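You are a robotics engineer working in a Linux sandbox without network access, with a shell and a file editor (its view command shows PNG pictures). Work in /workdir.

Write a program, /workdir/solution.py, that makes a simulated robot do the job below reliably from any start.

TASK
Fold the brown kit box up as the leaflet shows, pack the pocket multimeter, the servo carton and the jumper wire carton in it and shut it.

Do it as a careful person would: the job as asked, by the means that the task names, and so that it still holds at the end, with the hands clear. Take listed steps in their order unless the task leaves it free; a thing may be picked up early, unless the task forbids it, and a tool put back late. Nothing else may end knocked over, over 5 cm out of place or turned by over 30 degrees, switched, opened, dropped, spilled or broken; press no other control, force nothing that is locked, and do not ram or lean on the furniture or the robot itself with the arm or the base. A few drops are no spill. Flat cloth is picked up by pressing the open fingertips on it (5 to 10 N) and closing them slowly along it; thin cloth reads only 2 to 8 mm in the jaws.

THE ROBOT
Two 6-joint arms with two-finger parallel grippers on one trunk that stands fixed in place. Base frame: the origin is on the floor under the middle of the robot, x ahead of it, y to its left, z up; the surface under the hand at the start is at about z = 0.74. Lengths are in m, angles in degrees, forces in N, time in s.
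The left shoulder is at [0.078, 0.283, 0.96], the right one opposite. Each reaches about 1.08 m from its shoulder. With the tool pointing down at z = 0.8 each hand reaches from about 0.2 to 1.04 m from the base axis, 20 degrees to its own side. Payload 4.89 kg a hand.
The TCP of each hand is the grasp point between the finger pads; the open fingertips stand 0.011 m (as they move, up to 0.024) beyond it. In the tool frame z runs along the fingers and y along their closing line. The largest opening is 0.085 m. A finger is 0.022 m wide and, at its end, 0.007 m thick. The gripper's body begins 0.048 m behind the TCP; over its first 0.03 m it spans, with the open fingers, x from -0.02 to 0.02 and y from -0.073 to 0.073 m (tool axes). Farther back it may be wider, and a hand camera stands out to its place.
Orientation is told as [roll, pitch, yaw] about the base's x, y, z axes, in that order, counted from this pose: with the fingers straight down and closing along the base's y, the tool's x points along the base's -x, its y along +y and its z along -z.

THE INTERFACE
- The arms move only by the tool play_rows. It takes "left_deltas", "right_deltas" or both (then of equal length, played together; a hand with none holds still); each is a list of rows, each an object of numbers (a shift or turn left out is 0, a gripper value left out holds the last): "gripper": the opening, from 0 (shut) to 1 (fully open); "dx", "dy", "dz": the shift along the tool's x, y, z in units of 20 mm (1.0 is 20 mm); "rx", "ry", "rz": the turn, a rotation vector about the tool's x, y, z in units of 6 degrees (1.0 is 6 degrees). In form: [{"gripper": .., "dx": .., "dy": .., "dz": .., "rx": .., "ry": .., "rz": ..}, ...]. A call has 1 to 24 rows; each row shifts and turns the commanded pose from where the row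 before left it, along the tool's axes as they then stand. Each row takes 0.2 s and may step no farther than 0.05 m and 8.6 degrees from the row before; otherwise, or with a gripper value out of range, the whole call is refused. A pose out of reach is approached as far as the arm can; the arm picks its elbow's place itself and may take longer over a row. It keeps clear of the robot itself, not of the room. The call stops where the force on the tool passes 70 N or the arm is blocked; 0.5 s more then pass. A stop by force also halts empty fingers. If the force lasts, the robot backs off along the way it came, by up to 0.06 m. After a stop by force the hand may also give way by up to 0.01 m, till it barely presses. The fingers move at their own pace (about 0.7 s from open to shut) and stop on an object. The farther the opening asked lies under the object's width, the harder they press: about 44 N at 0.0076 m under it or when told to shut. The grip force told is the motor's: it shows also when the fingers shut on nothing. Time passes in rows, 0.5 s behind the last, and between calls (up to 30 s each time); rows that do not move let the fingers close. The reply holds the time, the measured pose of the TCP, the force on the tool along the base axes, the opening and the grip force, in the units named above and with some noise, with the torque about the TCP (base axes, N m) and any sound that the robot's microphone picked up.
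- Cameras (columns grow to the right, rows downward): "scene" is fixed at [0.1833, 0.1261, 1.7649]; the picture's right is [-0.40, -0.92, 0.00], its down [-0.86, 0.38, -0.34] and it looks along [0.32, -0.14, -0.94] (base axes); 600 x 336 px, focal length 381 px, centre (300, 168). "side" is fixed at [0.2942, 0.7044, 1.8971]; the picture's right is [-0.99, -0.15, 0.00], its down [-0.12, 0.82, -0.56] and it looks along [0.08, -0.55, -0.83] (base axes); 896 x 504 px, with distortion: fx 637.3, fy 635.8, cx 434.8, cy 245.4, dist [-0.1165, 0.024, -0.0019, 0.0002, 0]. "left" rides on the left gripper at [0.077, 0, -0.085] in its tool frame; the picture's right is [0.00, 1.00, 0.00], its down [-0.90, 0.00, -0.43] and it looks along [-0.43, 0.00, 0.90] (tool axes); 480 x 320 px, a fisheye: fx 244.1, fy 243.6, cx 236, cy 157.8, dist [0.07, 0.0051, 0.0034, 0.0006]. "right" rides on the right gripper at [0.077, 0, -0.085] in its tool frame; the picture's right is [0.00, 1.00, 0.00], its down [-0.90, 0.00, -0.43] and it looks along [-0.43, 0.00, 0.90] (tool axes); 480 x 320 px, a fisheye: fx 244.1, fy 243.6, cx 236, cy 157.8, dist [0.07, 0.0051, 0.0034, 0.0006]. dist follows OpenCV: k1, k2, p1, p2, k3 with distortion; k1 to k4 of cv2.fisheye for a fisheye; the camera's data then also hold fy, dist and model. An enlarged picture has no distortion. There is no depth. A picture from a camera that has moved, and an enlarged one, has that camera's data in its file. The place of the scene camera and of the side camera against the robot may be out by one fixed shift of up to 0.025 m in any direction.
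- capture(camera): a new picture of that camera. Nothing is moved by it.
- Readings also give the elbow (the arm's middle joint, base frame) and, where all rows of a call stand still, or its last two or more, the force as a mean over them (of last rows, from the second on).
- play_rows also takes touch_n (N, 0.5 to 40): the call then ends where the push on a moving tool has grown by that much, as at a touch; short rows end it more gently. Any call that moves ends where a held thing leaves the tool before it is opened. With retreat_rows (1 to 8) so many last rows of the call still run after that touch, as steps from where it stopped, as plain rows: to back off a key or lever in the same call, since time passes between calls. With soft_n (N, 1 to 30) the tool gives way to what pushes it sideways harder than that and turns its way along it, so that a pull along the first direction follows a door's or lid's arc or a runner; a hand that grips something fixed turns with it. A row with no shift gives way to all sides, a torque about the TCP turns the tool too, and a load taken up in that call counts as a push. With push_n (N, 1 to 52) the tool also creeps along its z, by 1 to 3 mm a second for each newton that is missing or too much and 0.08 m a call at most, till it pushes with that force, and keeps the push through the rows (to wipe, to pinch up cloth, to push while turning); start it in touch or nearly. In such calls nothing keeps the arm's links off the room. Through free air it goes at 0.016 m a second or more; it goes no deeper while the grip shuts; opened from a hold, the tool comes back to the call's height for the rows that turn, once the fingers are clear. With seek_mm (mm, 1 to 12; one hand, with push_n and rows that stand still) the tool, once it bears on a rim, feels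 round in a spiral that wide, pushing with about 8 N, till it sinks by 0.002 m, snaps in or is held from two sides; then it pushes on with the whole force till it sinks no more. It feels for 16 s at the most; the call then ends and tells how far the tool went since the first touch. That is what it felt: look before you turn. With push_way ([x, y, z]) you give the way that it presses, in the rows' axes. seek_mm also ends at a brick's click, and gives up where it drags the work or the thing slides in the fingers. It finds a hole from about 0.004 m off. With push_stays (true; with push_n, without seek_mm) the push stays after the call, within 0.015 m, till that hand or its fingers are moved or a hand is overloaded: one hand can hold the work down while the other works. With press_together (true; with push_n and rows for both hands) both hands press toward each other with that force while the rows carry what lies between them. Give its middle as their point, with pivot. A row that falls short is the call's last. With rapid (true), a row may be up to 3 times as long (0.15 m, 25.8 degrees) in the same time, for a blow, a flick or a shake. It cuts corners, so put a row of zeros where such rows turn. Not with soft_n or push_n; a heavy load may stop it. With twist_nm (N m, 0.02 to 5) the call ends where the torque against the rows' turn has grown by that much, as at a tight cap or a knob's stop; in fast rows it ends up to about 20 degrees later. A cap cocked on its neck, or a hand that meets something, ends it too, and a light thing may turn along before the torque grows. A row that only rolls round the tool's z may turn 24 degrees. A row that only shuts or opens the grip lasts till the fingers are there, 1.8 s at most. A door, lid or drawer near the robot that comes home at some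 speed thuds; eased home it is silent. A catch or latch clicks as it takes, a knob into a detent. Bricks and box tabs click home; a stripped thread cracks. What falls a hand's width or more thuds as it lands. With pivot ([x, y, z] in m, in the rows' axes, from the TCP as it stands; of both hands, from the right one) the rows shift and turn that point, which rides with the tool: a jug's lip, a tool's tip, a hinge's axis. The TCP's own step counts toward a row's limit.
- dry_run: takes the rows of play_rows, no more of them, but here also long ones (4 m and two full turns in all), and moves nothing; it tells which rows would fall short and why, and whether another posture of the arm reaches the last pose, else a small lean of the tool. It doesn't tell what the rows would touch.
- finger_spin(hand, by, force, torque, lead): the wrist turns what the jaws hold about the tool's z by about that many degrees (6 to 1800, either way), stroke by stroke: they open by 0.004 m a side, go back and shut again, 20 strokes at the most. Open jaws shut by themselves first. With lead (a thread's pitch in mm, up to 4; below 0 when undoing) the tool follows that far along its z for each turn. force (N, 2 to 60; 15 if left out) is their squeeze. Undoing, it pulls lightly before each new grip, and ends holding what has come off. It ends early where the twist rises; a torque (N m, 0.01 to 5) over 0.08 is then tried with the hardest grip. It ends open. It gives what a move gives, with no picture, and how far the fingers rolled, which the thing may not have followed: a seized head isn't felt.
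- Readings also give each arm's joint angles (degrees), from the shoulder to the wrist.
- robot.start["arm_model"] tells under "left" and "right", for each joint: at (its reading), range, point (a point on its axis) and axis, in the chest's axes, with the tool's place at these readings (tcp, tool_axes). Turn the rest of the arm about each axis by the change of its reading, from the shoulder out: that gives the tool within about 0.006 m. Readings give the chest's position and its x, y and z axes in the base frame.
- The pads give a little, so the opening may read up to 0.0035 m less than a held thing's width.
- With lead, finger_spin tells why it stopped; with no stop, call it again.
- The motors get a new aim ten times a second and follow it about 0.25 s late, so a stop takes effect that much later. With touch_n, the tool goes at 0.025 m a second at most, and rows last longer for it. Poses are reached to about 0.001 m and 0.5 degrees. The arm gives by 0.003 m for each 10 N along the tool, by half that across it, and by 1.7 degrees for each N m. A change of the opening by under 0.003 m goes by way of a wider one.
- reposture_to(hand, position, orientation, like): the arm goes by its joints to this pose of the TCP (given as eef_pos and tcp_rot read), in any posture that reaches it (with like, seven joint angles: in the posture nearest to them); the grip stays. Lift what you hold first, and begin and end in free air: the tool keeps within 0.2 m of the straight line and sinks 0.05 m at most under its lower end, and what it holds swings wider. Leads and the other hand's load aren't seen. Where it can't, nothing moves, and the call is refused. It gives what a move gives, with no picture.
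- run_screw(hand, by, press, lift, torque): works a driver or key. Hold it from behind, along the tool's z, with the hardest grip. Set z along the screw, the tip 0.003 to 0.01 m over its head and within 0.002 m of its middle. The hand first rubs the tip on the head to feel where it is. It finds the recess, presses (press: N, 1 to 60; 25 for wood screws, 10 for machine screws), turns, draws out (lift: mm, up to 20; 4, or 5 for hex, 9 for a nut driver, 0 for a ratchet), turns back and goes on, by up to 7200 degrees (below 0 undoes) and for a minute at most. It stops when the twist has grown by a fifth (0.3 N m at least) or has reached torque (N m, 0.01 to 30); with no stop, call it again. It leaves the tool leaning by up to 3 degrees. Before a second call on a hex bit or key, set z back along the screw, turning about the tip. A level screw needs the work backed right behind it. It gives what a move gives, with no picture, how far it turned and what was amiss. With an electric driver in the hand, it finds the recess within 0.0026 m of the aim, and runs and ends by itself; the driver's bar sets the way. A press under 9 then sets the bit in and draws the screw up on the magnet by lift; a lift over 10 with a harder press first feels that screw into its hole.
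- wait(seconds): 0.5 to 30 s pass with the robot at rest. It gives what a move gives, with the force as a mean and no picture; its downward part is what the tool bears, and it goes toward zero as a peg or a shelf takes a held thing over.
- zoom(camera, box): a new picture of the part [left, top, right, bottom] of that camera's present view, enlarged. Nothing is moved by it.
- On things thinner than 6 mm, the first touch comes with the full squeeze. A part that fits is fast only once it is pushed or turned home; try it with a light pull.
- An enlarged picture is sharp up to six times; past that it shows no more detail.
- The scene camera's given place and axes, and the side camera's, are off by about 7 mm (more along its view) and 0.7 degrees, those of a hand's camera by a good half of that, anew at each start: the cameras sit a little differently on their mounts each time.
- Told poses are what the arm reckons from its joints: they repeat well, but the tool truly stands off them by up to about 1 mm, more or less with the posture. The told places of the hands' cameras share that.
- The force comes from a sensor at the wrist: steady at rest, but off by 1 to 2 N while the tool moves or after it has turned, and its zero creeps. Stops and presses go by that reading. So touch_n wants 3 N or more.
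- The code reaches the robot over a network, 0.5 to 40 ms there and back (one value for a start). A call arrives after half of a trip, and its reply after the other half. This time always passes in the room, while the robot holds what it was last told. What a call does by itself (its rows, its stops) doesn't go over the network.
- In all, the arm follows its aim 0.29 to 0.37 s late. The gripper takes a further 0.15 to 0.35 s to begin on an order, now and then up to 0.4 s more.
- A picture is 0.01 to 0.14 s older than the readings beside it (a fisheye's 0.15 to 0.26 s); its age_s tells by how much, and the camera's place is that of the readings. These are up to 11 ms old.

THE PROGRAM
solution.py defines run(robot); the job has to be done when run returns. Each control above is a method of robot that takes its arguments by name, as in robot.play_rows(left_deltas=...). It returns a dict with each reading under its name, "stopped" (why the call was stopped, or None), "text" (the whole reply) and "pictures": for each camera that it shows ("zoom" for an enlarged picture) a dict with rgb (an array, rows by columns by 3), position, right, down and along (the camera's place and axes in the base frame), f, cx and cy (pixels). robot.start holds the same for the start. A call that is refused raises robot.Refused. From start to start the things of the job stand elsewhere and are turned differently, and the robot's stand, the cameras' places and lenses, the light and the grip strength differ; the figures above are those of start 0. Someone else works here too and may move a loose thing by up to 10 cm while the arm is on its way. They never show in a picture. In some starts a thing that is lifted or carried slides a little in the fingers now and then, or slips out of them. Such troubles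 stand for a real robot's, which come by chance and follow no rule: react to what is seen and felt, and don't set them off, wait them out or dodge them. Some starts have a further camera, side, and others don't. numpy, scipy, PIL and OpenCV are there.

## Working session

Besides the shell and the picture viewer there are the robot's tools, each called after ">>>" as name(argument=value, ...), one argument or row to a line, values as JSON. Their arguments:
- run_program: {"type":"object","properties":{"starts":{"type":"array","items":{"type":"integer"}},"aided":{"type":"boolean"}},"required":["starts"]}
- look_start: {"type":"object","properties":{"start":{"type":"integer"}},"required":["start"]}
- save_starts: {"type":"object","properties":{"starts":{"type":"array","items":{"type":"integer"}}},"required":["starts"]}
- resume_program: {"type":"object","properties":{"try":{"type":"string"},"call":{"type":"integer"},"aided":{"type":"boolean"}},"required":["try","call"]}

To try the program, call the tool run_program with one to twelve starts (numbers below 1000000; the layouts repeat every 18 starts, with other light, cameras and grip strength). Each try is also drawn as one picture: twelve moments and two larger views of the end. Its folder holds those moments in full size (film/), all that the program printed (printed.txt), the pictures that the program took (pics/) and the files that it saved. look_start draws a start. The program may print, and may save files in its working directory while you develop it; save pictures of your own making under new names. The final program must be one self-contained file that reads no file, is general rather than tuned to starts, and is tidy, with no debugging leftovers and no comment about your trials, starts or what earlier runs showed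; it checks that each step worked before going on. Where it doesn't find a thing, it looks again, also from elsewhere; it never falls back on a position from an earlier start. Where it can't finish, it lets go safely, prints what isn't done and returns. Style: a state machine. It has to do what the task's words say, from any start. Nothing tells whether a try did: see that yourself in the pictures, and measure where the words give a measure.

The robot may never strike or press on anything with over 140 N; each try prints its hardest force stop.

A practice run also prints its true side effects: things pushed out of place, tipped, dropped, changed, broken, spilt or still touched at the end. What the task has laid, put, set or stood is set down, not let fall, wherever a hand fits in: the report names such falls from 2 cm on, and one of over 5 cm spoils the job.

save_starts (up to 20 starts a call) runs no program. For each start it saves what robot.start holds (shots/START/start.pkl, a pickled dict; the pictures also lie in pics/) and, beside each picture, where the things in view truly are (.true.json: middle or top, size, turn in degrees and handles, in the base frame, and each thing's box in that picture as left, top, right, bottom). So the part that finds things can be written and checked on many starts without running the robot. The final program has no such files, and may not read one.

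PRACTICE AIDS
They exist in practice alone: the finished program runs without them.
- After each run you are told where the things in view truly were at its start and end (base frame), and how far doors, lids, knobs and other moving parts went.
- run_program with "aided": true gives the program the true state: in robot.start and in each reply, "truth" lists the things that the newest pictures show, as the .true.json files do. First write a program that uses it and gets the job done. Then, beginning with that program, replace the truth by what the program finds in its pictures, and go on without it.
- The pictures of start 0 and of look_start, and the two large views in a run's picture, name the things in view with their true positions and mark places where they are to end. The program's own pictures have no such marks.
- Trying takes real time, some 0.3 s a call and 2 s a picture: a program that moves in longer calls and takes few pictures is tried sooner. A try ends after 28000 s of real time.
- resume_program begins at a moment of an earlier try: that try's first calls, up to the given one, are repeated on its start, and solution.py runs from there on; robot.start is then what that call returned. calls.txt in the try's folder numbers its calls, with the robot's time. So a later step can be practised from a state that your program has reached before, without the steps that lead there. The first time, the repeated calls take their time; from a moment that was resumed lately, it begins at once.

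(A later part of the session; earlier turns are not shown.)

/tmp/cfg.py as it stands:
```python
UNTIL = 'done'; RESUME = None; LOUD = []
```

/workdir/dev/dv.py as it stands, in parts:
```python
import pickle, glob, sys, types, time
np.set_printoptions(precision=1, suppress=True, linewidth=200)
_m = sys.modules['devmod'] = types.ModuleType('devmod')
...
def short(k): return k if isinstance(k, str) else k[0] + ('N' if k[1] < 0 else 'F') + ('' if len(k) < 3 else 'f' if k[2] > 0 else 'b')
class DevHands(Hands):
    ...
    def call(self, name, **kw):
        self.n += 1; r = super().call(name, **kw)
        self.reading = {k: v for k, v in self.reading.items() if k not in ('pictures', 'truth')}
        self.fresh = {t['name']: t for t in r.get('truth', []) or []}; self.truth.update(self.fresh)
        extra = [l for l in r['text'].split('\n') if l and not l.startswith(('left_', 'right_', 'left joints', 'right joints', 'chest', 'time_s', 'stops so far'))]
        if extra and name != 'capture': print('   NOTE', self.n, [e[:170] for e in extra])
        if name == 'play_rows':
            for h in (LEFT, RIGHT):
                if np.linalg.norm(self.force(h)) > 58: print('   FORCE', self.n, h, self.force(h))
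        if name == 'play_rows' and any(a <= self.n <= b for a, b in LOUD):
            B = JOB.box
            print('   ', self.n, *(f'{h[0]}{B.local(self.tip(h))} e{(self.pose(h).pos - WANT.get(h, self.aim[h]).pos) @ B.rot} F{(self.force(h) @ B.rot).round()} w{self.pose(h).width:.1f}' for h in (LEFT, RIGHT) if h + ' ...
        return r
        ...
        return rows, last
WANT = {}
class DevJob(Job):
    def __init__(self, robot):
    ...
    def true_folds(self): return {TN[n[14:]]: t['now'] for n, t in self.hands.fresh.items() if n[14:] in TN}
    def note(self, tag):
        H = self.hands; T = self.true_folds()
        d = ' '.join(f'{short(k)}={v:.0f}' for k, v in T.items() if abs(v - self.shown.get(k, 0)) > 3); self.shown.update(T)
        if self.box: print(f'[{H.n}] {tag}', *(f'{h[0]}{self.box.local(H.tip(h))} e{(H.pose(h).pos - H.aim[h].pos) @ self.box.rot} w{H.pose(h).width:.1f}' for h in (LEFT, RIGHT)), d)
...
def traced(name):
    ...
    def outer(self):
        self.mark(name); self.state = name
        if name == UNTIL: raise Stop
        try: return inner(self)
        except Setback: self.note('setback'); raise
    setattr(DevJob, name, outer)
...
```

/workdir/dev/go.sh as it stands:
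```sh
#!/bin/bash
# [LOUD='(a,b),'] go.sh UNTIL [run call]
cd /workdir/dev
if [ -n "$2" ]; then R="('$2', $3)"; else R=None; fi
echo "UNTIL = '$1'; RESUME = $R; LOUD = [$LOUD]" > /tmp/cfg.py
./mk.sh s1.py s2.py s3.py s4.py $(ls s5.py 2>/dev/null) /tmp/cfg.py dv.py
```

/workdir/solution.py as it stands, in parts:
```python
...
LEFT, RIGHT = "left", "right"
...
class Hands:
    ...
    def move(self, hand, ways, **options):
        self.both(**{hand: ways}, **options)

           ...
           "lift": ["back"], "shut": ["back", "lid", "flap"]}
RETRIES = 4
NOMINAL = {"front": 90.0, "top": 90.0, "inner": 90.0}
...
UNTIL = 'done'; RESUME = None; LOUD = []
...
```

>>> run_program(
  starts=[0,3,8,14],
  aided=true,
)

```text
start 0: the program ran to its end; ended at 669 s after 340 calls; force stops 0; side effects: none; picture: runs/045_start0/film.png
truly, at the start (base frame, m): brown kit box middle [0.416, -0.117, 0.741], turned 162.0 degrees; pocket multimeter middle [0.303, 0.266, 0.748], turned -105.0 degrees; brown kit box inside top [0.416, -0.118, 0.743], turned 162.0 degrees; servo carton middle [0.414, 0.177, 0.75], turned 75.0 degrees; jumper wire carton middle [0.548, 0.143, 0.748], turned -132.0 degrees; box leaflet middle [0.729, -0.027, 0.873], turned -87.0 degrees; brown kit box left back ear middle [0.504, -0.255, 0.741], turned to 0.0 degrees (shut 90.0, open 0.0); wiring chart middle [0.747, 0.585, 0.915], turned -90.0 degrees; brown kit box left side middle [0.536, -0.154, 0.741], turned to 0.0 degrees (shut 90.0, open 0.0); yellow patch plug middle [0.45, 0.328, 0.746], turned -90.0 degrees; yellow patch plug middle [0.45, 0.418, 0.746], turned -90.0 degrees; blue patch plug middle [0.45, 0.473, 0.746], turned -90.0 degrees; brown kit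 box left lid wing middle [0.463, -0.351, 0.741], turned to 0.0 degrees (shut 90.0, open 0.0); brown kit box left front ear middle [0.568, -0.052, 0.741], turned to -0.0 degrees (shut 90.0, open 0.0); yellow patch lead middle [0.349, 0.373, 0.743]; blue patch plug middle [0.45, 0.563, 0.746], turned -90.0 degrees
truly, at the end (base frame, m): brown kit box middle [0.44, -0.03, 0.741], turned 180.0 degrees; pocket multimeter middle [0.397, -0.053, 0.751], turned 180.0 degrees; brown kit box inside top [0.44, -0.031, 0.743], turned 180.0 degrees; jumper wire carton middle [0.48, -0.062, 0.751], turned 0.0 degrees; brown kit box wall top middle [0.441, 0.049, 0.79], turned to 90.3 degrees (shut 90.0, open 0.0); brown kit box right front ear middle [0.369, 0.049, 0.766], turned to 89.6 degrees (shut 90.0, open 0.0); brown kit box lid middle [0.44, -0.037, 0.789], turned to 92.8 degrees (shut 90.0, open 0.0); brown kit box right lid wing middle [0.345, -0.033, 0.771], turned to 95.2 degrees (shut 90.0, open 0.0); brown kit box lid flap middle [0.441, 0.041, 0.769], turned to 85.4 degrees (shut 90.0, open 0.0); brown kit box right side middle [0.339, -0.029, 0.766], turned to 89.5 degrees (shut 90.0, open 0.0); brown kit box inner wall middle [0.441, 0.046, 0.766], turned to 90.3 degrees (shut 90.0, open 0.0); brown kit box front wall middle [0.441, 0.052, 0.766], turned to 89.4 degrees (shut 90.0, open 0.0); brown kit box right back ear middle [0.365, -0.108, 0.766], turned to 89.4 degrees (shut 90.0, open 0.0); brown kit box left front ear middle [0.513, 0.048, 0.766], turned to 89.6 degrees (shut 90.0, open 0.0); brown kit box back wall middle [0.44, -0.112, 0.766], turned to 87.4 degrees (shut 90.0, open 0.0); brown kit box left lid wing middle [0.536, -0.035, 0.771],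 turned to 94.7 degrees (shut 90.0, open 0.0)
truly, parts that move: brown kit box left back ear turns from 90 (shut) to 0 (open) degrees: 0 at the start, -47.7 to 170.9 on the way, 89.4 at the end; brown kit box left side turns from 90 (shut) to 0 (open) degrees: 0 at the start, 0 to 151.6 on the way, 89.9 at the end; brown kit box left lid wing turns from 90 (shut) to 0 (open) degrees: 0 at the start, 0 to 159.9 on the way, 94.7 at the end; brown kit box left front ear turns from 90 (shut) to 0 (open) degrees: -0 at the start, -47.8 to 166.7 on the way, 89.6 at the end; brown kit box back wall turns from 90 (shut) to 0 (open) degrees: -0 at the start, -1.2 to 90.5 on the way, 87.4 at the end; brown kit box lid turns from 90 (shut) to 0 (open) degrees: 0 at the start, -1.7 to 92.8 on the way, 92.8 at the end; brown kit box inner wall turns from 90 (shut) to 0 (open) degrees: 0 at the start, 0 to 108.7 on the way, 90.3 at the end; brown kit box right front ear turns from 90 (shut) to 0 (open) degrees: -0 at the start, -58.3 to 165.2 on the way, 89.6 at the end
 l[  0.5  20.2 170. ] e[0. 0. 0.] w0.0 r[  -0.4 -290.6  300. ] e[0.1 0.1 0. ] w0.0 
stow: the pocket multimeter does not lie in the box as it should
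== recover call=250 t=518.6
== pack call=251 t=520.3
[254] find_item pocket [-138.6  292. ] -105 m0.86 err [-0.7  0.3] z-0 0.2
[257] find_item pocket [-138.6  292.4] -105 m0.80 err [-0.4  0.4] z-0 0.1
== stow call=261 t=534.8
[264] r box 440,-27,-0.3 m0.94 err [-0.1 -2.5] 0.3 
[267] find_held pocket [-44.8 -25.6] -180 m0.55 err [ 0.9 -1.6] z72 0.3
[274] l box 441,-31,-0.3 m0.95 err [-1.   1.3] 0.3 
[274] find_item pocket [-44.1 -23.3] -180 m0.65 err [-0.2 -1.3] z2 0.3
== pack call=274 t=552.6
[277] find_item jumper [106.6 173.1] -132 m0.87 err [-1.  -1.6] z-0 0.2
[280] find_item jumper [106.1 172.6] -132 m0.83 err [-1.7 -1.6] z-0 0.1
== stow call=284 t=567.3
[287] r box 441,-24,-0.3 m0.92 err [-0.5 -6.1] 0.3 
[290] find_held jumper [ 43.1 -30.2] 0 m0.47 err [-3.   0.8] z72 0.2
   NOTE 292 ["stopped in row 2 (left hand): the force on the tool changed by as much as was asked; the commanded pose now lies on the row's line, as far along as the tool got"]
[297] l box 441,-31,-0.3 m0.93 err [-1.   1.4] 0.3 
[297] find_item jumper [ 40.5 -31.7] -0 m0.82 err [-1.3  1.3] z2 0.4
== pack call=297 t=587.6
[300] find_item servo  [-28.  207.7] 76 m0.86 err [0.5 0.1] z-0 -0.6
[303] find_item servo  [-28.3 207.7] 76 m0.91 err [ 0.6 -0.2] z-0 -0.6
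== stow call=307 t=602.6
[310] r box 440,-27,-0.3 m0.96 err [-0.  -3.1] 0.3 
[313] find_held servo  [37.6 29.8] 0 m0.65 err [-0.7  2.7] z68 -0.0
   NOTE 315 ["stopped in row 2 (left hand): the force on the tool changed by as much as was asked; the commanded pose now lies on the row's line, as far along as the tool got"]
[320] l box 441,-31,-0.3 m0.93 err [-0.9  1.3] 0.3 
[320] find_item servo  [38.  34.2] 0 m0.79 err [-2.1  1.2] z2 -0.1
== pack call=320 t=620.3
== shut call=320 t=620.3
[323] r box 440,-25,-0.3 m0.97 err [ 0.  -4.9] 0.3 
[327] lid 70 l[-1.2 93.3 23.2] e[-1.1  0.3 -0.4] w0.0 r[  2.  -58.2  52.4] e[1.9 0.8 2.1] w60.1 back=90 lid=66
[329] flap in l[-0.6 70.  75.3] e[-0.6  0.9  0.1] w0.0 r[  1.7 -58.5  52.3] e[1.6 0.5 2. ] w60.1 flap=113 lid=70
[330] tucked l[-1.5 78.1 54.3] e[-1.5  0.5 -1.4] w0.0 r[  1.8 -57.2  43.2] e[ 1.7 -0.   4.6] w60.8 flap=106 lid=82
[334] pressed l[-0.5 65.6 51.9] e[-0.5 -0.   4.7] w0.0 r[  1.4 -56.1  39.9] e[1.2 1.2 1.6] w60.1 flap=85 lid=93
[340] l box 440,-31,-0.4 m0.99 err [0.2 1.4] 0.4 lid=90/93 flap=90/85
The box is folded, packed and shut.

start 3: the program ran to its end; ended at 710 s after 322 calls; force stops 1, the hardest at 70 N; side effects: none; picture: runs/045_start3/film.png
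truly, at the start (base frame, m): brown kit box middle [0.398, -0.194, 0.741], turned 168.0 degrees; pocket multimeter middle [0.301, 0.06, 0.748], turned -98.0 degrees; brown kit box inside top [0.398, -0.196, 0.743], turned 168.0 degrees; servo carton middle [0.4, 0.117, 0.75], turned 111.0 degrees; jumper wire carton middle [0.584, 0.049, 0.748], turned 50.0 degrees; box leaflet middle [0.677, -0.257, 0.873], turned -89.0 degrees; brown kit box left side middle [0.521, -0.22, 0.741], turned to 0.0 degrees (shut 90.0, open 0.0); brown kit box left back ear middle [0.499, -0.323, 0.741], turned to 0.0 degrees (shut 90.0, open 0.0); brown kit box left front ear middle [0.543, -0.115, 0.741], turned to -0.0 degrees (shut 90.0, open 0.0); brown kit box left lid wing middle [0.468, -0.423, 0.741], turned to 0.0 degrees (shut 90.0, open 0.0); brown kit box back wall middle [0.377, -0.298, 0.741], turned to -0.0 degrees (shut 90.0, open 0.0); brown kit box lid middle [0.356, -0.396, 0.741], turned to 0.0 degrees (shut 90.0, open 0.0); brown kit box front wall middle [0.42, -0.091, 0.741], turned to -0.0 degrees (shut 90.0, open 0.0); yellow patch plug middle [0.4, 0.228, 0.746], turned -90.0 degrees; brown kit box wall top middle [0.426, -0.064, 0.741], turned to -0.0 degrees (shut 90.0, open 0.0); brown kit box inner wall middle [0.431, -0.038, 0.741], turned to 0.0 degrees (shut 90.0, open 0.0)
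truly, at the end (base frame, m): brown kit box middle [0.394, -0.217, 0.741], turned -180.0 degrees; pocket multimeter middle [0.301, 0.06, 0.748], turned -98.0 degrees; brown kit box inside top [0.394, -0.218, 0.743], turned -180.0 degrees; servo carton middle [0.4, 0.117, 0.75], turned 111.0 degrees; jumper wire carton middle [0.584, 0.049, 0.748], turned 50.0 degrees; brown kit box right front ear middle [0.321, -0.14, 0.766], turned to 92.7 degrees (shut 90.0, open 0.0); brown kit box inner wall middle [0.393, -0.113, 0.758], turned to 84.0 degrees (shut 90.0, open 0.0); brown kit box right back ear middle [0.32, -0.299, 0.766], turned to 82.0 degrees (shut 90.0, open 0.0); brown kit box left back ear middle [0.481, -0.296, 0.774], turned to 86.3 degrees (shut 90.0, open 0.0); brown kit box wall top middle [0.393, -0.089, 0.756], turned to 86.1 degrees (shut 90.0, open 0.0); brown kit box front wall middle [0.393, -0.111, 0.747], turned to 13.1 degrees (shut 90.0, open 0.0); brown kit box back wall middle [0.395, -0.322, 0.742], turned to 0.2 degrees (shut 90.0, open 0.0); brown kit box right side middle [0.292, -0.217, 0.766], turned to 89.4 degrees (shut 90.0, open 0.0); brown kit box left front ear middle [0.478, -0.138, 0.775], turned to 90.7 degrees (shut 90.0, open 0.0); brown kit box left side middle [0.505, -0.216, 0.764], turned to 66.9 degrees (shut 90.0, open 0.0); brown kit box lid middle [0.395, -0.423, 0.742], turned to -0.2 degrees (shut 90.0, open 0.0)
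truly, parts that move: brown kit box left side turns from 90 (shut) to 0 (open) degrees: 0 at the start, 0 to 152.4 on the way, 66.9 at the end; brown kit box left back ear turns from 90 (shut) to 0 (open) degrees: 0 at the start, -50.9 to 169 on the way, 86.3 at the end; brown kit box left front ear turns from 90 (shut) to 0 (open) degrees: -0 at the start, -51 to 166.3 on the way, 90.7 at the end; brown kit box left lid wing turns from 90 (shut) to 0 (open) degrees: 0 at the start, 0 to 0.6 on the way, 0.4 at the end; brown kit box back wall turns from 90 (shut) to 0 (open) degrees: -0 at the start, -1.2 to 0.5 on the way, 0.2 at the end; brown kit box lid turns from 90 (shut) to 0 (open) degrees: 0 at the start, -0.6 to 0.9 on the way, -0.2 at the end; brown kit box front wall turns from 90 (shut) to 0 (open) degrees: -0 at the start, -0.1 to 91.2 on the way, 13.1 at the end; brown kit box wall top turns from 90 (shut) to 0 (open) degrees: -0 at the start, -0.2 to 96.7 on the way, 86.1 at the end
2.5] w0.0 r[  2.1 -41.5   8.8] e[ 2.   0.2 12.2] w0.0 
[195] setback l[-44.7  79.1 108.3] e[0.3 0.1 1.8] w0.0 r[  2.1 -41.5   8.8] e[ 2.   0.2 12.2] w0.0 
lock: the tabs did not click into their slots
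== recover call=195 t=419.4
[200] l box 390,-213,-0.3 m0.84 err [-0.3 -0.8] 0.3 front=23/14 top=42/86 inner=16/84
== lock call=200 t=426.6
[205] l box 390,-214,-0.3 m0.90 err [0.7 0.1] 0.3 top=41/85 inner=19/83
[212] seat l[-0.2 78.7 38.7] e[-0.1 -0.3  0.7] w0.0 r[  1.1 -39.1   8.8] e[ 0.8  0.6 12.2] w0.0 
[220] seat l[-0.5 79.3 39. ] e[-0.4  0.3  1. ] w0.0 r[  1.5 -39.3   8.7] e[ 1.2  0.4 12.2] w0.0 
[228] seat l[45.3 79.2 40.1] e[0.3 0.3 2.1] w0.0 r[  1.7 -39.6   8.7] e[ 1.4  0.1 12.2] w0.0 
[236] seat l[-43.6  78.7  41. ] e[ 1.3 -0.2  3. ] w0.0 r[  2.1 -39.8   8.7] e[ 1.7 -0.1 12.2] w0.0 
[237] setback l[-44.9  79.8 108. ] e[0.1 0.9 1.5] w0.0 r[  2.1 -39.8   8.7] e[ 1.7 -0.1 12.2] w0.0 
lock: the tabs did not click into their slots
== recover call=237 t=514.2
[242] l box 391,-214,-0.3 m0.88 err [ 0.9 -0.7] 0.3 front=21/13 top=42/86 inner=15/84
== lock call=242 t=521.4
[247] l box 391,-215,-0.2 m0.90 err [ 0.8 -0.3] 0.2 top=41/86 inner=15/83
[254] seat l[ 0.2 78.8 38.6] e[ 0.2 -0.2  0.6] w0.0 r[  0.6 -39.3   8.9] e[ 0.6  0.9 12.3] w0.0 
[262] seat l[-0.6 79.4 38.1] e[-0.5  0.4  0.1] w0.0 r[  1.  -39.4   8.7] e[ 1.   0.8 12.1] w0.0 
[270] seat l[44.6 79.6 38.4] e[-0.3  0.7  0.4] w0.0 r[  1.2 -39.5   8.7] e[ 1.2  0.7 12.1] w0.0 
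[278] seat l[-43.3  79.2  40.8] e[1.6 0.3 2.8] w0.0 r[  1.4 -39.6   8.7] e[ 1.4  0.6 12.1] w0.0 
[279] setback l[-45.2  79.6 107.3] e[-0.1  0.6  0.8] w0.0 r[  1.5 -39.6   8.7] e[ 1.5  0.6 12.1] w0.0 
lock: the tabs did not click into their slots
== recover call=279 t=611.4
[284] l box 392,-216,-0.0 m0.90 err [ 0.9 -0.5] 0.0 front=21/13 top=42/86 inner=20/84
== lock call=284 t=618.6
[289] l box 393,-216,0.1 m0.90 err [0.4 0. ] -0.1 top=42/86 inner=21/83
[296] seat l[ 0.2 79.  39.6] e[0.2 0.  1.6] w0.0 r[  0.2 -38.9   8.8] e[ 0.6  1.2 12.2] w0.0 
[304] seat l[ 0.2 79.5 40. ] e[0.2 0.5 2. ] w0.0 r[  0.6 -39.1   8.8] e[ 1.   1.  12.2] w0.0 
[312] seat l[44.9 79.3 40.2] e[-0.1  0.4  2.2] w0.0 r[  1.1 -39.    8.9] e[ 1.5  1.1 12.3] w0.0 
[320] seat l[-44.3  79.5  41.8] e[0.6 0.6 3.8] w0.0 r[  1.4 -39.2   8.9] e[ 1.7  0.9 12.3] w0.0 
[321] setback l[-44.9  80.1 109.1] e[0.1 1.1 2.6] w0.0 r[  1.4 -39.2   8.9] e[ 1.7  0.9 12.3] w0.0 
lock: the tabs did not click into their slots
Not done: lock, slide, back, wings, flap, lift, pack, stow, shut

start 8: the program ran to its end; ended at 606 s after 316 calls; force stops 0; side effects: none; picture: runs/045_start8/film.png
truly, at the start (base frame, m): brown kit box middle [0.451, -0.09, 0.741], turned 177.0 degrees; pocket multimeter middle [0.452, 0.201, 0.748], turned 61.0 degrees; brown kit box inside top [0.451, -0.092, 0.743], turned 177.0 degrees; servo carton middle [0.714, 0.157, 0.75], turned -145.0 degrees; jumper wire carton middle [0.605, 0.152, 0.748], turned -94.0 degrees; brown kit box left back ear middle [0.571, -0.201, 0.741], turned to 0.0 degrees (shut 90.0, open 0.0); brown kit box left lid wing middle [0.557, -0.305, 0.741], turned to 0.0 degrees (shut 90.0, open 0.0); box leaflet middle [0.779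, -0.122, 0.873], turned -93.0 degrees; brown kit box left side middle [0.577, -0.096, 0.741], turned to 0.0 degrees (shut 90.0, open 0.0); brown kit box back wall middle [0.446, -0.196, 0.741], turned to -0.0 degrees (shut 90.0, open 0.0); brown kit box lid middle [0.441, -0.296, 0.741], turned to 0.0 degrees (shut 90.0, open 0.0); yellow patch plug middle [0.5, 0.368, 0.746], turned -90.0 degrees; blue patch plug middle [0.5, 0.423, 0.746], turned -90.0 degrees; yellow patch plug middle [0.5, 0.278, 0.746], turned -90.0 degrees; brown kit box lid flap middle [0.437, -0.392, 0.741], turned to 0.0 degrees (shut 90.0, open 0.0); yellow patch lead middle [0.399, 0.323, 0.743]
truly, at the end (base frame, m): brown kit box middle [0.484, -0.033, 0.741], turned -180.0 degrees; pocket multimeter middle [0.44, -0.055, 0.751], turned 0.0 degrees; brown kit box inside top [0.484, -0.035, 0.743], turned -180.0 degrees; servo carton middle [0.521, 0.0, 0.753], turned -180.0 degrees; jumper wire carton middle [0.524, -0.064, 0.751], turned 0.0 degrees; brown kit box wall top middle [0.484, 0.046, 0.789], turned to 90.8 degrees (shut 90.0, open 0.0); brown kit box right front ear middle [0.411, 0.045, 0.766], turned to 89.6 degrees (shut 90.0, open 0.0); brown kit box lid middle [0.484, -0.04, 0.79], turned to 92.2 degrees (shut 90.0, open 0.0); brown kit box right lid wing middle [0.388, -0.037, 0.772], turned to 94.7 degrees (shut 90.0, open 0.0); brown kit box lid flap middle [0.484, 0.038, 0.771], turned to 86.0 degrees (shut 90.0, open 0.0); brown kit box right side middle [0.382, -0.033, 0.766], turned to 90.0 degrees (shut 90.0, open 0.0); brown kit box inner wall middle [0.484, 0.042, 0.766], turned to 89.7 degrees (shut 90.0, open 0.0); brown kit box front wall middle [0.484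, 0.049, 0.766], turned to 89.5 degrees (shut 90.0, open 0.0); brown kit box right back ear middle [0.409, -0.111, 0.765], turned to 89.4 degrees (shut 90.0, open 0.0); brown kit box left front ear middle [0.556, 0.046, 0.766], turned to 89.6 degrees (shut 90.0, open 0.0); brown kit box back wall middle [0.484, -0.116, 0.766], turned to 87.3 degrees (shut 90.0, open 0.0)
truly, parts that move: brown kit box left back ear turns from 90 (shut) to 0 (open) degrees: 0 at the start, -45.1 to 168.1 on the way, 89.4 at the end; brown kit box left lid wing turns from 90 (shut) to 0 (open) degrees: 0 at the start, 0 to 160.2 on the way, 94.8 at the end; brown kit box left side turns from 90 (shut) to 0 (open) degrees: 0 at the start, 0 to 150.9 on the way, 90 at the end; brown kit box back wall turns from 90 (shut) to 0 (open) degrees: -0 at the start, -0.6 to 90.5 on the way, 87.3 at the end; brown kit box lid turns from 90 (shut) to 0 (open) degrees: 0 at the start, -1.8 to 92.2 on the way, 92.2 at the end; brown kit box lid flap turns from 90 (shut) to 0 (open) degrees: 0 at the start, 0 to 114.4 on the way, 86 at the end; brown kit box inner wall turns from 90 (shut) to 0 (open) degrees: -0 at the start, -0 to 108.9 on the way, 89.7 at the end; brown kit box right lid wing turns from 90 (shut) to 0 (open) degrees: 0 at the start, 0 to 160.1 on the way, 94.7 at the end
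_item pocket [-31.8 232.9] 61 m0.84 err [0.2 1.8] z-0 -0.3
[233] find_item pocket [-31.5 233.2] 61 m0.78 err [-0.2  1.8] z-0 -0.2
== stow call=237 t=481.0
[240] r box 486,-28,-0.0 m0.94 err [-1.2 -3.3] 0.0 
[243] find_held pocket [-43.3 -24.4] 0 m0.49 err [-1.7  2.3] z74 -0.3
[250] l box 485,-33,0.0 m0.91 err [-1.2  1.8] -0.0 
[250] find_item pocket [-44.7 -21.2] -0 m0.62 err [-0.5 -0. ] z2 0.0
== pack call=250 t=497.2
[253] find_item jumper [120.9 182.8] -94 m0.86 err [-1.9 -1.1] z-0 -0.3
[256] find_item jumper [121.1 182.9] -94 m0.83 err [-1.7 -1.4] z-0 -0.2
== stow call=260 t=510.6
[263] r box 485,-29,0.1 m0.92 err [-0.9 -2.2] -0.1 
[266] find_held jumper [ 42.8 -30.4] 0 m0.46 err [-2.   0.2] z72 -0.3
   NOTE 268 ["stopped in row 2 (left hand): the force on the tool changed by as much as was asked; the commanded pose now lies on the row's line, as far along as the tool got"]
[273] l box 485,-33,-0.0 m0.93 err [-1.2  1.6] 0.0 
[273] find_item jumper [ 40.6 -30.9] -0 m0.83 err [-1.9  0.5] z2 0.5
== pack call=273 t=529.3
[276] find_item servo  [229.6 188.9] -144 m0.89 err [ 0.2 -1.1] z-0 -0.6
[279] find_item servo  [230.2 189.4] -145 m0.89 err [ 1.1 -1.1] z-0 -0.3
== stow call=283 t=543.2
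[286] r box 484,-27,0.2 m0.92 err [-0.  -3.6] -0.2 
[289] find_held servo  [37.3 32.8] 180 m0.60 err [ 1.5 -0.8] z72 0.2
   NOTE 291 ["stopped in row 2 (left hand): the force on the tool changed by as much as was asked; the commanded pose now lies on the row's line, as far along as the tool got"]
[296] l box 485,-33,0.0 m0.95 err [-1.2  1.7] -0.0 
[296] find_item servo  [37.9 33.2] -180 m0.77 err [ 2.1 -1.5] z2 -0.1
== pack call=296 t=559.6
== shut call=296 t=559.6
[299] r box 484,-28,0.1 m0.93 err [-0.5 -2.9] -0.1 
[303] lid 70 l[-0.1 93.1 23.9] e[-0.1  0.   0.3] w0.0 r[  0.4 -59.7  51.7] e[ 0.3 -0.6  1.3] w60.8 back=90 lid=66 earFb=90
[305] flap in l[-0.3 70.2 75.2] e[-0.3  1.1  0. ] w0.0 r[  0.2 -60.2  51.7] e[ 0.1 -1.1  1.3] w60.8 flap=110 back=86 lid=72
[306] tucked l[-0.5 78.4 54.3] e[-0.5  0.8 -1.4] w0.0 r[  0.1 -57.9  42.8] e[ 0.1 -0.7  4.2] w61.2 flap=106 back=90 lid=80
   NOTE 308 ["stopped in row 1 (left hand): the force on the tool changed by as much as was asked; the commanded pose now lies on the row's line, as far along as the tool got"]
[310] pressed l[ 0.  65.4 53.7] e[-0.1 -0.2  6.5] w0.0 r[  0.  -57.4  39. ] e[-0.1  0.   0.2] w60.5 flap=86 lid=92
[316] l box 485,-34,0.0 m0.96 err [-1.4  1.1] -0.0 lid=89/92 flap=90/86
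The box is folded, packed and shut.

start 14: the program ran to its end; ended at 621 s after 314 calls; force stops 0; side effects: none; picture: runs/045_start14/film.png
truly, at the start (base frame, m): brown kit box middle [0.347, -0.115, 0.741], turned 178.0 degrees; pocket multimeter middle [0.289, 0.16, 0.748], turned 20.0 degrees; brown kit box inside top [0.347, -0.117, 0.743], turned 178.0 degrees; servo carton middle [0.466, 0.079, 0.75], turned -32.0 degrees; jumper wire carton middle [0.449, 0.172, 0.748], turned 17.0 degrees; box leaflet middle [0.658, -0.251, 0.873], turned -95.0 degrees; wiring chart middle [0.697, 0.485, 0.915], turned -90.0 degrees; yellow patch plug middle [0.4, 0.318, 0.746], turned -90.0 degrees; yellow patch plug middle [0.4, 0.228, 0.746], turned -90.0 degrees; blue patch plug middle [0.4, 0.373, 0.746], turned -90.0 degrees; blue patch plug middle [0.4, 0.463, 0.746], turned -90.0 degrees; brown kit box left back ear middle [0.468, -0.225, 0.741], turned to 0.0 degrees (shut 90.0, open 0.0); yellow patch lead middle [0.299, 0.273, 0.743]; brown kit box left lid wing middle [0.454, -0.329, 0.741], turned to 0.0 degrees (shut 90.0, open 0.0); brown kit box left side middle [0.472, -0.12, 0.741], turned to 0.0 degrees (shut 90.0, open 0.0); blue patch lead middle [0.299, 0.418, 0.743]
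truly, at the end (base frame, m): brown kit box middle [0.365, -0.036, 0.741], turned -180.0 degrees; pocket multimeter middle [0.321, -0.06, 0.751], turned 0.0 degrees; brown kit box inside top [0.365, -0.038, 0.743], turned -180.0 degrees; servo carton middle [0.402, -0.002, 0.753], turned 0.0 degrees; jumper wire carton middle [0.405, -0.067, 0.751], turned 0.0 degrees; brown kit box wall top middle [0.365, 0.042, 0.79], turned to 89.9 degrees (shut 90.0, open 0.0); brown kit box right front ear middle [0.293, 0.042, 0.766], turned to 89.6 degrees (shut 90.0, open 0.0); brown kit box lid middle [0.365, -0.043, 0.789], turned to 92.8 degrees (shut 90.0, open 0.0); brown kit box right lid wing middle [0.27, -0.041, 0.771], turned to 94.7 degrees (shut 90.0, open 0.0); brown kit box lid flap middle [0.365, 0.034, 0.769], turned to 85.4 degrees (shut 90.0, open 0.0); brown kit box right side middle [0.264, -0.036, 0.766], turned to 89.8 degrees (shut 90.0, open 0.0); brown kit box inner wall middle [0.365, 0.039, 0.766], turned to 90.6 degrees (shut 90.0, open 0.0); brown kit box front wall middle [0.365, 0.045, 0.766], turned to 89.5 degrees (shut 90.0, open 0.0); brown kit box right back ear middle [0.291, -0.115, 0.766], turned to 89.4 degrees (shut 90.0, open 0.0); brown kit box left front ear middle [0.437, 0.042, 0.766], turned to 89.6 degrees (shut 90.0, open 0.0); brown kit box back wall middle [0.365, -0.119, 0.766], turned to 87.4 degrees (shut 90.0, open 0.0)
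truly, parts that move: brown kit box left back ear turns from 90 (shut) to 0 (open) degrees: 0 at the start, -60.1 to 170.4 on the way, 89.4 at the end; brown kit box left lid wing turns from 90 (shut) to 0 (open) degrees: 0 at the start, 0 to 160 on the way, 94.5 at the end; brown kit box left side turns from 90 (shut) to 0 (open) degrees: 0 at the start, 0 to 155.1 on the way, 89.9 at the end; brown kit box back wall turns from 90 (shut) to 0 (open) degrees: -0 at the start, -0.9 to 90.5 on the way, 87.4 at the end; brown kit box lid turns from 90 (shut) to 0 (open) degrees: 0 at the start, -1.9 to 92.8 on the way, 92.8 at the end; brown kit box inner wall turns from 90 (shut) to 0 (open) degrees: -0 at the start, -0 to 109.7 on the way, 90.6 at the end; brown kit box wall top turns from 90 (shut) to 0 (open) degrees: -0 at the start, -0.1 to 98.2 on the way, 89.9 at the end; brown kit box front wall turns from 90 (shut) to 0 (open) degrees: -0 at the start, -0.2 to 90.5 on the way, 89.5 at the end
.89 err [-0.6 -1.5] 0.1 flap=58/58
== lift call=201 t=435.3
[207] r box 365,-35,0.0 m0.94 err [-0.7 -1.6] -0.0 
[216] lid up l[  1.1 -15.9   9.3] e[ 1.1 -1.5 12.7] w0.0 r[  0.  -75.7 208.8] e[ 0.  -1.2 -2.2] w3.1 flap=32 back=87 lid=5
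[222] r box 366,-34,-0.1 m0.97 err [ 0.4 -2.6] 0.1 back=38/39
[225] l box 366,-38,0.1 m0.94 err [-1.  1.] -0.1 
== pack call=225 t=476.6
[228] find_item pocket [-75.9 197.2] 19 m0.85 err [-0.4  1.2] z-0 0.4
[231] find_item pocket [-75.7 197.6] 19 m0.80 err [-0.7  0.9] z-0 0.8
== stow call=235 t=491.3
[238] r box 365,-34,0.1 m0.99 err [-0.2 -3.4] -0.1 
[241] find_held pocket [-44.3 -25.1] 0 m0.52 err [-0.8  2.2] z74 -0.2
[248] l box 366,-37,0.0 m0.91 err [-1.   0.3] -0.0 
[248] find_item pocket [-44.7 -23.8] -0 m0.65 err [-1.3  0.2] z2 0.1
== pack call=248 t=509.1
[251] find_item jumper [ 84.  208.8] 17 m0.89 err [-0.7  0.7] z-0 -0.2
[254] find_item jumper [ 84.6 209.2] 17 m0.85 err [-1.4  0.6] z-0 -0.5
== stow call=258 t=524.6
[261] r box 365,-33,0.1 m0.97 err [-0.4 -4.3] -0.1 
[264] find_held jumper [ 43.3 -30.7] 0 m0.49 err [-2.3  0.1] z74 -0.2
[271] l box 366,-38,0.0 m0.92 err [-1.   0.6] -0.0 
[271] find_item jumper [ 40.5 -30.5] -0 m0.84 err [-1.5  1.1] z2 0.2
== pack call=271 t=542.8
[274] find_item servo  [101.1 116. ] -32 m0.79 err [-1.2 -0. ] z-0 -0.0
[277] find_item servo  [101.2 116. ] -32 m0.79 err [-1.3 -0.2] z-0 0.2
== stow call=281 t=556.6
[284] r box 365,-33,-0.0 m0.98 err [-0.2 -4. ] 0.0 
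[287] find_held servo  [37.8 31.2] -0 m0.65 err [-1.8  1.4] z72 0.1
   NOTE 289 ["stopped in row 2 (left hand): the force on the tool changed by as much as was asked; the commanded pose now lies on the row's line, as far along as the tool got"]
[294] l box 365,-38,0.2 m0.91 err [-0.5  0.6] -0.2 
[294] find_item servo  [38.7 34.1] -0 m0.80 err [-2.1  1.4] z2 -0.1
== pack call=294 t=573.1
== shut call=294 t=573.1
[297] r box 365,-33,0.0 m0.98 err [ 0.1 -4. ] -0.0 
[301] lid 70 l[-0.2 93.1 23.7] e[-0.2  0.1  0.1] w0.0 r[ -0.3 -60.9  51.4] e[-0.4 -1.8  1. ] w60.8 back=90 lid=66
[303] flap in l[ 0.  69.7 75.5] e[0.1 0.4 0.3] w0.0 r[ -0.5 -61.1  51.6] e[-0.5 -2.   1.2] w61.1 flap=110 back=85 lid=72
[304] tucked l[-0.3 78.4 54.7] e[-0.3  0.7 -0.9] w0.0 r[ -0.5 -58.7  42.3] e[-0.5 -1.1  3.3] w63.2 flap=100 lid=84
[308] pressed l[ 0.1 65.  52.1] e[ 0.  -0.7  4.9] w0.0 r[ -0.7 -58.5  38.3] e[-0.7 -1.1  0.1] w60.1 flap=86 lid=93
[314] l box 365,-37,-0.0 m0.97 err [-0.   1.4] 0.0 lid=90/93 flap=90/85
The box is folded, packed and shut.
```

```bash
cd /workdir/runs; head -32 045_start3/printed.txt | cut -c1-200; echo; grep -n -A9 "== pack call=23" 045_start0/printed.txt | head -14 | cut -c1-200
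cd /workdir/dev; python3 - <<'EOF'
s = open('dv.py').read()
s = s.replace("print(", "log(")
s = s.replace("np.set_printoptions", "def log(*a):\n    with open('log.txt', 'a') as f: print(*a, file=f)\nnp.set_printoptions", 1)
s = s.replace("        except Setback: self.note('setback'); raise", "        except Setback as e: self.note('SETBACK ' + str(e)[:90]); raise")
open('dv.py','w').write(s)
EOF
```

```text
== survey call=0 t=0.0
== square call=13 t=12.8
[20] l box 393,-208,-1.7 m0.93 err [ 0.5 -0.1] 0.7 
[27] l box 382,-211,-0.2 m0.93 err [ 0.1 -0.7] 0.2 
== sides call=27 t=41.5
[32] l box 382,-211,-0.2 m0.92 err [ 0.2 -0.6] 0.2 
[42] l box 385,-211,-0.5 m0.80 err [ 0.2 -0.7] 0.5 sideN=91/91 earNf=-30/-29
[52] l box 384,-211,-0.3 m0.81 err [ 0.9 -0.8] 0.3 sideF=90/90 earFf=-26/-25
== ears call=52 t=115.7
[57] l box 384,-211,-0.3 m0.85 err [ 0.2 -0.6] 0.3 
[63] l box 379,-211,0.7 m0.90 err [-0.3 -0.5] 0.3 earFb=90/87
[68] l box 380,-211,0.7 m0.77 err [ 0.1 -0.7] 0.3 
[74] l box 387,-209,-0.8 m0.89 err [0.7 0. ] -0.2 earNb=81/82
[79] l box 386,-209,-0.9 m0.80 err [ 0.9 -0.7] -0.1 
[85] l box 388,-209,-0.9 m0.74 err [-1.  -0.7] -0.1 earNf=86/85
[91] l box 388,-209,-0.8 m0.65 err [-0.3 -1. ] -0.2 earFf=86/86
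== front call=91 t=190.8
[102] l box 388,-209,-0.7 m0.89 err [ 0.9 -2.5] -0.3 front=55/51 top=43/42
== roll call=102 t=220.9
[122] setback l[-0.7 76.9  8.2] e[ -0.7 -10.   -1.8] w38.1 r[  0.7 -34.    9. ] e[ 1.5  6.8 12.1] w0.0 inner=114 front=84 top=19 earFf=89 earNf=89
roll: the inner wall did not roll down
== recover call=122 t=258.3
[128] l box 387,-211,-0.8 m0.82 err [ 0.6 -0.7] 0.8 front=53/52 top=76/36 inner=12/67
== roll call=128 t=267.8
[133] l box 388,-208,-0.5 m0.90 err [ 0.4 -4.3] 0.5 top=76/36 inner=13/67
== lock call=145 t=298.3
[151] seat l[ 1.  77.6 51.5] e[ 0.8 -1.1 13.5] w0.0 r[  1.  -42.    8.9] e[ 1.2  2.3 12.3] w0.0 inner=79 top=44 earFf=94 earNf=94
   NOTE 153 ['stopped in row 14 (left hand): the force on the tool passed its limit at 70 N (the readings are from after the stop); the commanded pose is now the measured one']
[153] setback l[ 1.4 83.1 29.7] e[0. 0. 0.] w33.9 r[  1.4 -44.8   9.4] e[0. 0. 0.] w0.0 inner=66 front=19 top=82
lock: a move was stopped: stopped in row 14 (left hand): the force on the tool passed its limit at 70 N (the readings are from after the stop); the commanded pose is now the measured one
== recover call=153 t=320.2
[158] l box 389,-209,-0.6 m0.81 err [-0.3 -4. ] 0.6 front=38/32 top=82/55 inner=17/52
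```

```bash
cd /workdir/runs; grep -n -B1 -A8 "find_item pocket" 045_start0/printed.txt | head -12 | cut -c1-200; for s in 0 8 14; do sed -n '/== ears/,/== slide/p' 045_start$s/printed.txt | cut -c1-170; echo; done; ls 045_start3/pics | grep png | tr '\n' ' '
```

```text
1-== survey call=0 t=0.0
2:[13] find_item pocket [-223.9  331.2] -87 m0.68 err [-0.7  0.8] z-0 -0.2
3-== square call=13 t=14.0
4-[20] l box 424,-129,-3.4 m0.93 err [-0.   0.9] 0.4 
5-== sides call=20 t=31.9
6-[25] l box 424,-129,-3.3 m0.92 err [-0.   0.8] 0.3 
7-[35] l box 427,-129,-3.6 m0.91 err [-0.7  0.8] -0.4 sideN=93/92 earNf=-31/-31
8-[45] l box 426,-129,-3.4 m0.91 err [-1.   0.9] -0.6 sideF=90/90 earFf=-23/-23
9-== ears call=45 t=106.6
10-[50] l box 425,-129,-3.4 m0.89 err [-0.4  0.8] -0.6 
--
46-== pack call=226 t=484.9
== ears call=45 t=106.6
[50] l box 425,-129,-3.4 m0.89 err [-0.4  0.8] -0.6 
[56] l box 420,-126,-1.9 m0.88 err [-0.5  1.1] -0.1 earFb=88/88
[61] l box 420,-127,-1.8 m0.88 err [-0.9  1.3] -0.2 
[67] l box 428,-125,-3.5 m0.96 err [-0.1  1. ] -0.5 earNb=83/84
[72] l box 428,-126,-3.6 m0.90 err [-1.   0.5] -0.4 
[78] l box 429,-126,-3.6 m0.84 err [-0.8  1. ] -0.4 earNf=86/85
[84] l box 429,-126,-3.6 m0.83 err [-0.8  1. ] -0.4 earFf=86/86
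== front call=84 t=180.8
[95] l box 429,-127,-3.4 m0.96 err [-1.4 -0.2] -0.6 front=52/51 top=54/50
== roll call=95 t=211.0
   NOTE 99 ['stopped in row 7 (left hand): the held thing left the tool; the commanded pose is now the measured one']
   NOTE 101 ['stopped in row 6 (left hand): the held thing left the tool; the commanded pose is now the measured one']
   NOTE 102 ['stopped in row 2 (left hand): the held thing left the tool; the commanded pose is now the measured one']
   NOTE 106 ['stopped in row 3 (left hand): the held thing left the tool; the commanded pose is now the measured one']
== lock call=112 t=241.6
   NOTE 118 ['heard: click, click']
[118] seat l[ 0.2 77.9 50.7] e[ 0.1 -0.9 12.7] w0.0 r[  1.7 -40.2   9.1] e[ 2.9 -1.3 12.6] w0.0 top=90 inner=89 front=90 earNf=90 earFf=90
[122] l box 432,-127,-3.7 m0.94 err [-2.4  1.1] -0.3 
== slide call=122 t=260.9

== ears call=45 t=101.8
[50] l box 478,-129,0.2 m0.90 err [-0.7  0.6] -0.2 
[56] l box 473,-127,1.3 m0.88 err [-1.4  0.4] -0.3 earFb=86/86
[61] l box 473,-129,1.3 m0.87 err [-0.5  0.6] -0.3 
[67] l box 482,-126,-0.4 m0.96 err [-1.1  0.9] 0.4 earNb=89/89
[72] l box 482,-127,-0.5 m0.88 err [-0.8  0.5] 0.5 
[78] l box 483,-126,-0.5 m0.83 err [-1.6  0.2] 0.5 earNf=86/85
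[84] l box 483,-127,-0.5 m0.75 err [-2.   0.5] 0.5 earFf=86/85
== front call=84 t=175.5
[95] l box 483,-127,-0.2 m0.92 err [-1.5 -0.6] 0.2 front=53/51 top=49/49
== roll call=95 t=204.7
   NOTE 99 ['stopped in row 4 (left hand): the held thing left the tool; the commanded pose is now the measured one']
   NOTE 103 ['stopped in row 3 (left hand): the held thing left the tool; the commanded pose is now the measured one']
   NOTE 105 ['stopped in row 4 (left hand): the held thing left the tool; the commanded pose is now the measured one']
   NOTE 108 ['stopped in row 3 (left hand): the held thing left the tool; the commanded pose is now the measured one']
== lock call=113 t=233.8
   NOTE 116 ['heard: click, click']
[119] seat l[-0.1 77.6 50.8] e[-0.1 -1.6 12.8] w0.0 r[  1.7 -39.5   8.7] e[ 2.9 -0.1 12.2] w0.0 top=90 inner=89 front=90 earNf=90 earFf=90
[123] l box 488,-128,-0.7 m0.82 err [-2.9  0.6] -0.3 
== slide call=123 t=252.2

== ears call=45 t=107.0
[50] l box 357,-172,-0.0 m0.81 err [-1.  -0.2] 0.0 
[56] l box 354,-171,0.7 m0.87 err [-1.7 -0.4] 0.3 earFb=87/88
[61] l box 354,-172,0.8 m0.81 err [-0.9  0.5] 0.2 
[67] l box 361,-170,-0.6 m0.93 err [-0.6  0.6] -0.4 earNb=84/84
[72] l box 361,-170,-0.8 m0.81 err [-0.7 -0.4] -0.2 
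[78] l box 361,-170,-0.6 m0.84 err [-1.5 -0.1] -0.4 earNf=93/85
[84] l box 361,-170,-0.8 m0.79 err [-1.2 -0. ] -0.2 earFf=86/86
== front call=84 t=179.9
[95] l box 362,-170,-0.4 m0.93 err [-0.9 -1. ] 0.4 front=53/51 top=52/50
== roll call=95 t=210.2
   NOTE 99 ['stopped in row 7 (left hand): the held thing left the tool; the commanded pose is now the measured one']
   NOTE 109 ['stopped in row 3 (left hand): the held thing left the tool; the commanded pose is now the measured one']
== lock call=111 t=238.2
   NOTE 117 ['heard: click, click']
[117] seat l[-0.1 78.1 50.8] e[-0.1 -0.8 12.8] w0.0 r[  0.4 -39.5   8.9] e[ 1.6  0.7 12.3] w0.0 top=90 inner=89 front=90 earFf=90 earNf=90
[121] l box 360,-171,-0.4 m0.90 err [0.9 1.3] 0.4 
== slide call=121 t=256.8

000_left.png 000_right.png 000_scene.png 000_side.png 004_left.png 005_right.png 009_left.png 010_right.png 014_left.png 015_right.png 024_left.png 033_left.png 039_left.png 054_left.png 069_left.png 075_left.png 083_left.png 089_left.png 096_left.png 102_left.png 109_left.png 117_left.png 130_left.png 159_left.png 165_left.png 193_left.png 199_left.png 240_left.png 245_left.png 286_left.png 291_left.png 331_left.png 336_left.png 
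```

```bash
cd /workdir/dev; sed -n 46,53p ../runs/045_start0/printed.txt | cut -c1-200; python3 - <<'EOF'
s = open('dv.py').read()
s = s.replace("for h in (LEFT, RIGHT) if h + '_deltas' in kw))", "for h in (LEFT, RIGHT) if h + '_deltas' in kw), ' '.join(f'{short(k)}={v:.0f}' for k, v in JOB.true_folds().items() if k in WATCH))")
s = s.replace("WANT = {}\n", """WANT = {}; WATCH = ('front', 'top', 'inner', 'back', 'lid', 'flap') if UNTIL in ('done', 'pack') else ('front', 'top', 'inner')
def chopped(self, hand, ways, **options):
    if CHOP and any(a <= self.n + 1 <= b for a, b in LOUD):
        for k in range(0, len(ways), CHOP): Hands0.move(self, hand, ways[k:k + CHOP], **options)
    else: Hands0.move(self, hand, ways, **options)
Hands0 = Hands; DevHands.move = chopped
""")
open('dv.py','w').write(s)
s = open('go.sh').read()
s = s.replace("LOUD = [$LOUD]", "LOUD = [$LOUD]; CHOP = ${CHOP:-0}")
open('go.sh','w').write(s)
EOF
LOUD='(92,400)' CHOP=3 ./go.sh lock 045_start3 91; sed -i 's/^RETRIES = 4/RETRIES = 0/' ../solution.py
```

```text
== pack call=226 t=484.9
[229] find_item pocket [-139.3  296. ] -105 m0.86 err [-0.5 -0.3] z-0 0.3
[232] find_item pocket [-139.6  296.3] -105 m0.80 err [-0.3  0.1] z-0 0.1
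== stow call=236 t=499.9
   NOTE 237 ['stopped in row 2 (left hand): the held thing left the tool; the commanded pose is now the measured one']
[240] r box 440,-27,-0.4 m0.95 err [-0.3 -3.2] 0.4 
[243] find_held pocket [-66. -55.] -148 m-0.20 err [-121.4 -333.7] z-0 43.6
[250] l box 441,-31,-0.3 m0.95 err [-0.8  1.2] 0.3 
```

>>> resume_program(
  try="045_start3",
  call=91,
  aided=true,
)

```text
start 3: the program ran to its end; ended at 267 s after 45 calls; force stops 0; side effects: homebox is still touched; homebox front is still touched; homebox inner is still touched; picture: runs/046_start3/film.png
truly, at the start (base frame, m): brown kit box middle [0.398, -0.194, 0.741], turned 168.0 degrees; pocket multimeter middle [0.301, 0.06, 0.748], turned -98.0 degrees; brown kit box inside top [0.398, -0.196, 0.743], turned 168.0 degrees; servo carton middle [0.4, 0.117, 0.75], turned 111.0 degrees; jumper wire carton middle [0.584, 0.049, 0.748], turned 50.0 degrees; box leaflet middle [0.677, -0.257, 0.873], turned -89.0 degrees; brown kit box left side middle [0.521, -0.22, 0.741], turned to 0.0 degrees (shut 90.0, open 0.0); brown kit box left back ear middle [0.499, -0.323, 0.741], turned to 0.0 degrees (shut 90.0, open 0.0); brown kit box left front ear middle [0.543, -0.115, 0.741], turned to -0.0 degrees (shut 90.0, open 0.0); brown kit box left lid wing middle [0.468, -0.423, 0.741], turned to 0.0 degrees (shut 90.0, open 0.0); brown kit box back wall middle [0.377, -0.298, 0.741], turned to -0.0 degrees (shut 90.0, open 0.0); brown kit box lid middle [0.356, -0.396, 0.741], turned to 0.0 degrees (shut 90.0, open 0.0); brown kit box front wall middle [0.42, -0.091, 0.741], turned to -0.0 degrees (shut 90.0, open 0.0); yellow patch plug middle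 [0.4, 0.228, 0.746], turned -90.0 degrees; brown kit box wall top middle [0.426, -0.064, 0.741], turned to -0.0 degrees (shut 90.0, open 0.0); brown kit box inner wall middle [0.431, -0.038, 0.741], turned to 0.0 degrees (shut 90.0, open 0.0)
truly, at the end (base frame, m): brown kit box middle [0.389, -0.206, 0.741], turned 179.0 degrees; pocket multimeter middle [0.301, 0.06, 0.748], turned -98.0 degrees; brown kit box inside top [0.389, -0.208, 0.743], turned 179.0 degrees; servo carton middle [0.4, 0.117, 0.75], turned 111.0 degrees; jumper wire carton middle [0.584, 0.049, 0.748], turned 50.0 degrees; brown kit box inner wall middle [0.39, -0.131, 0.768], turned to 108.4 degrees (shut 90.0, open 0.0); brown kit box front wall middle [0.39, -0.124, 0.766], turned to 89.7 degrees (shut 90.0, open 0.0); brown kit box wall top middle [0.39, -0.127, 0.791], turned to 69.8 degrees (shut 90.0, open 0.0); brown kit box back wall middle [0.388, -0.312, 0.742], turned to 0.4 degrees (shut 90.0, open 0.0); brown kit box right front ear middle [0.317, -0.127, 0.766], turned to 89.6 degrees (shut 90.0, open 0.0); brown kit box left front ear middle [0.462, -0.128, 0.766], turned to 89.6 degrees (shut 90.0, open 0.0); brown kit box left back ear middle [0.463, -0.286, 0.765], turned to 86.7 degrees (shut 90.0, open 0.0); brown kit box right back ear middle [0.313, -0.287, 0.765], turned to 82.1 degrees (shut 90.0, open 0.0); brown kit box left side middle [0.491, -0.207, 0.766], turned to 90.0 degrees (shut 90.0, open 0.0); brown kit box right side middle [0.287, -0.205, 0.766], turned to 90.0 degrees (shut 90.0, open 0.0); brown kit box lid middle [0.387, -0.412, 0.742], turned to -0.4 degrees (shut 90.0, open 0.0)
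truly, parts that move: brown kit box left side turns from 90 (shut) to 0 (open) degrees: 0 at the start, 0 to 152.4 on the way, 90 at the end; brown kit box left back ear turns from 90 (shut) to 0 (open) degrees: 0 at the start, -50.9 to 169 on the way, 86.7 at the end; brown kit box left front ear turns from 90 (shut) to 0 (open) degrees: -0 at the start, -51 to 166.3 on the way, 89.6 at the end; brown kit box left lid wing turns from 90 (shut) to 0 (open) degrees: 0 at the start, 0 to 0.6 on the way, 0.6 at the end; brown kit box back wall turns from 90 (shut) to 0 (open) degrees: -0 at the start, -1.2 to 0.4 on the way, 0.4 at the end; brown kit box lid turns from 90 (shut) to 0 (open) degrees: 0 at the start, -0.4 to 0.9 on the way, -0.4 at the end; brown kit box front wall turns from 90 (shut) to 0 (open) degrees: -0 at the start, -0.1 to 91.7 on the way, 89.7 at the end; brown kit box wall top turns from 90 (shut) to 0 (open) degrees: -0 at the start, -0.2 to 89.3 on the way, 69.8 at the end
```

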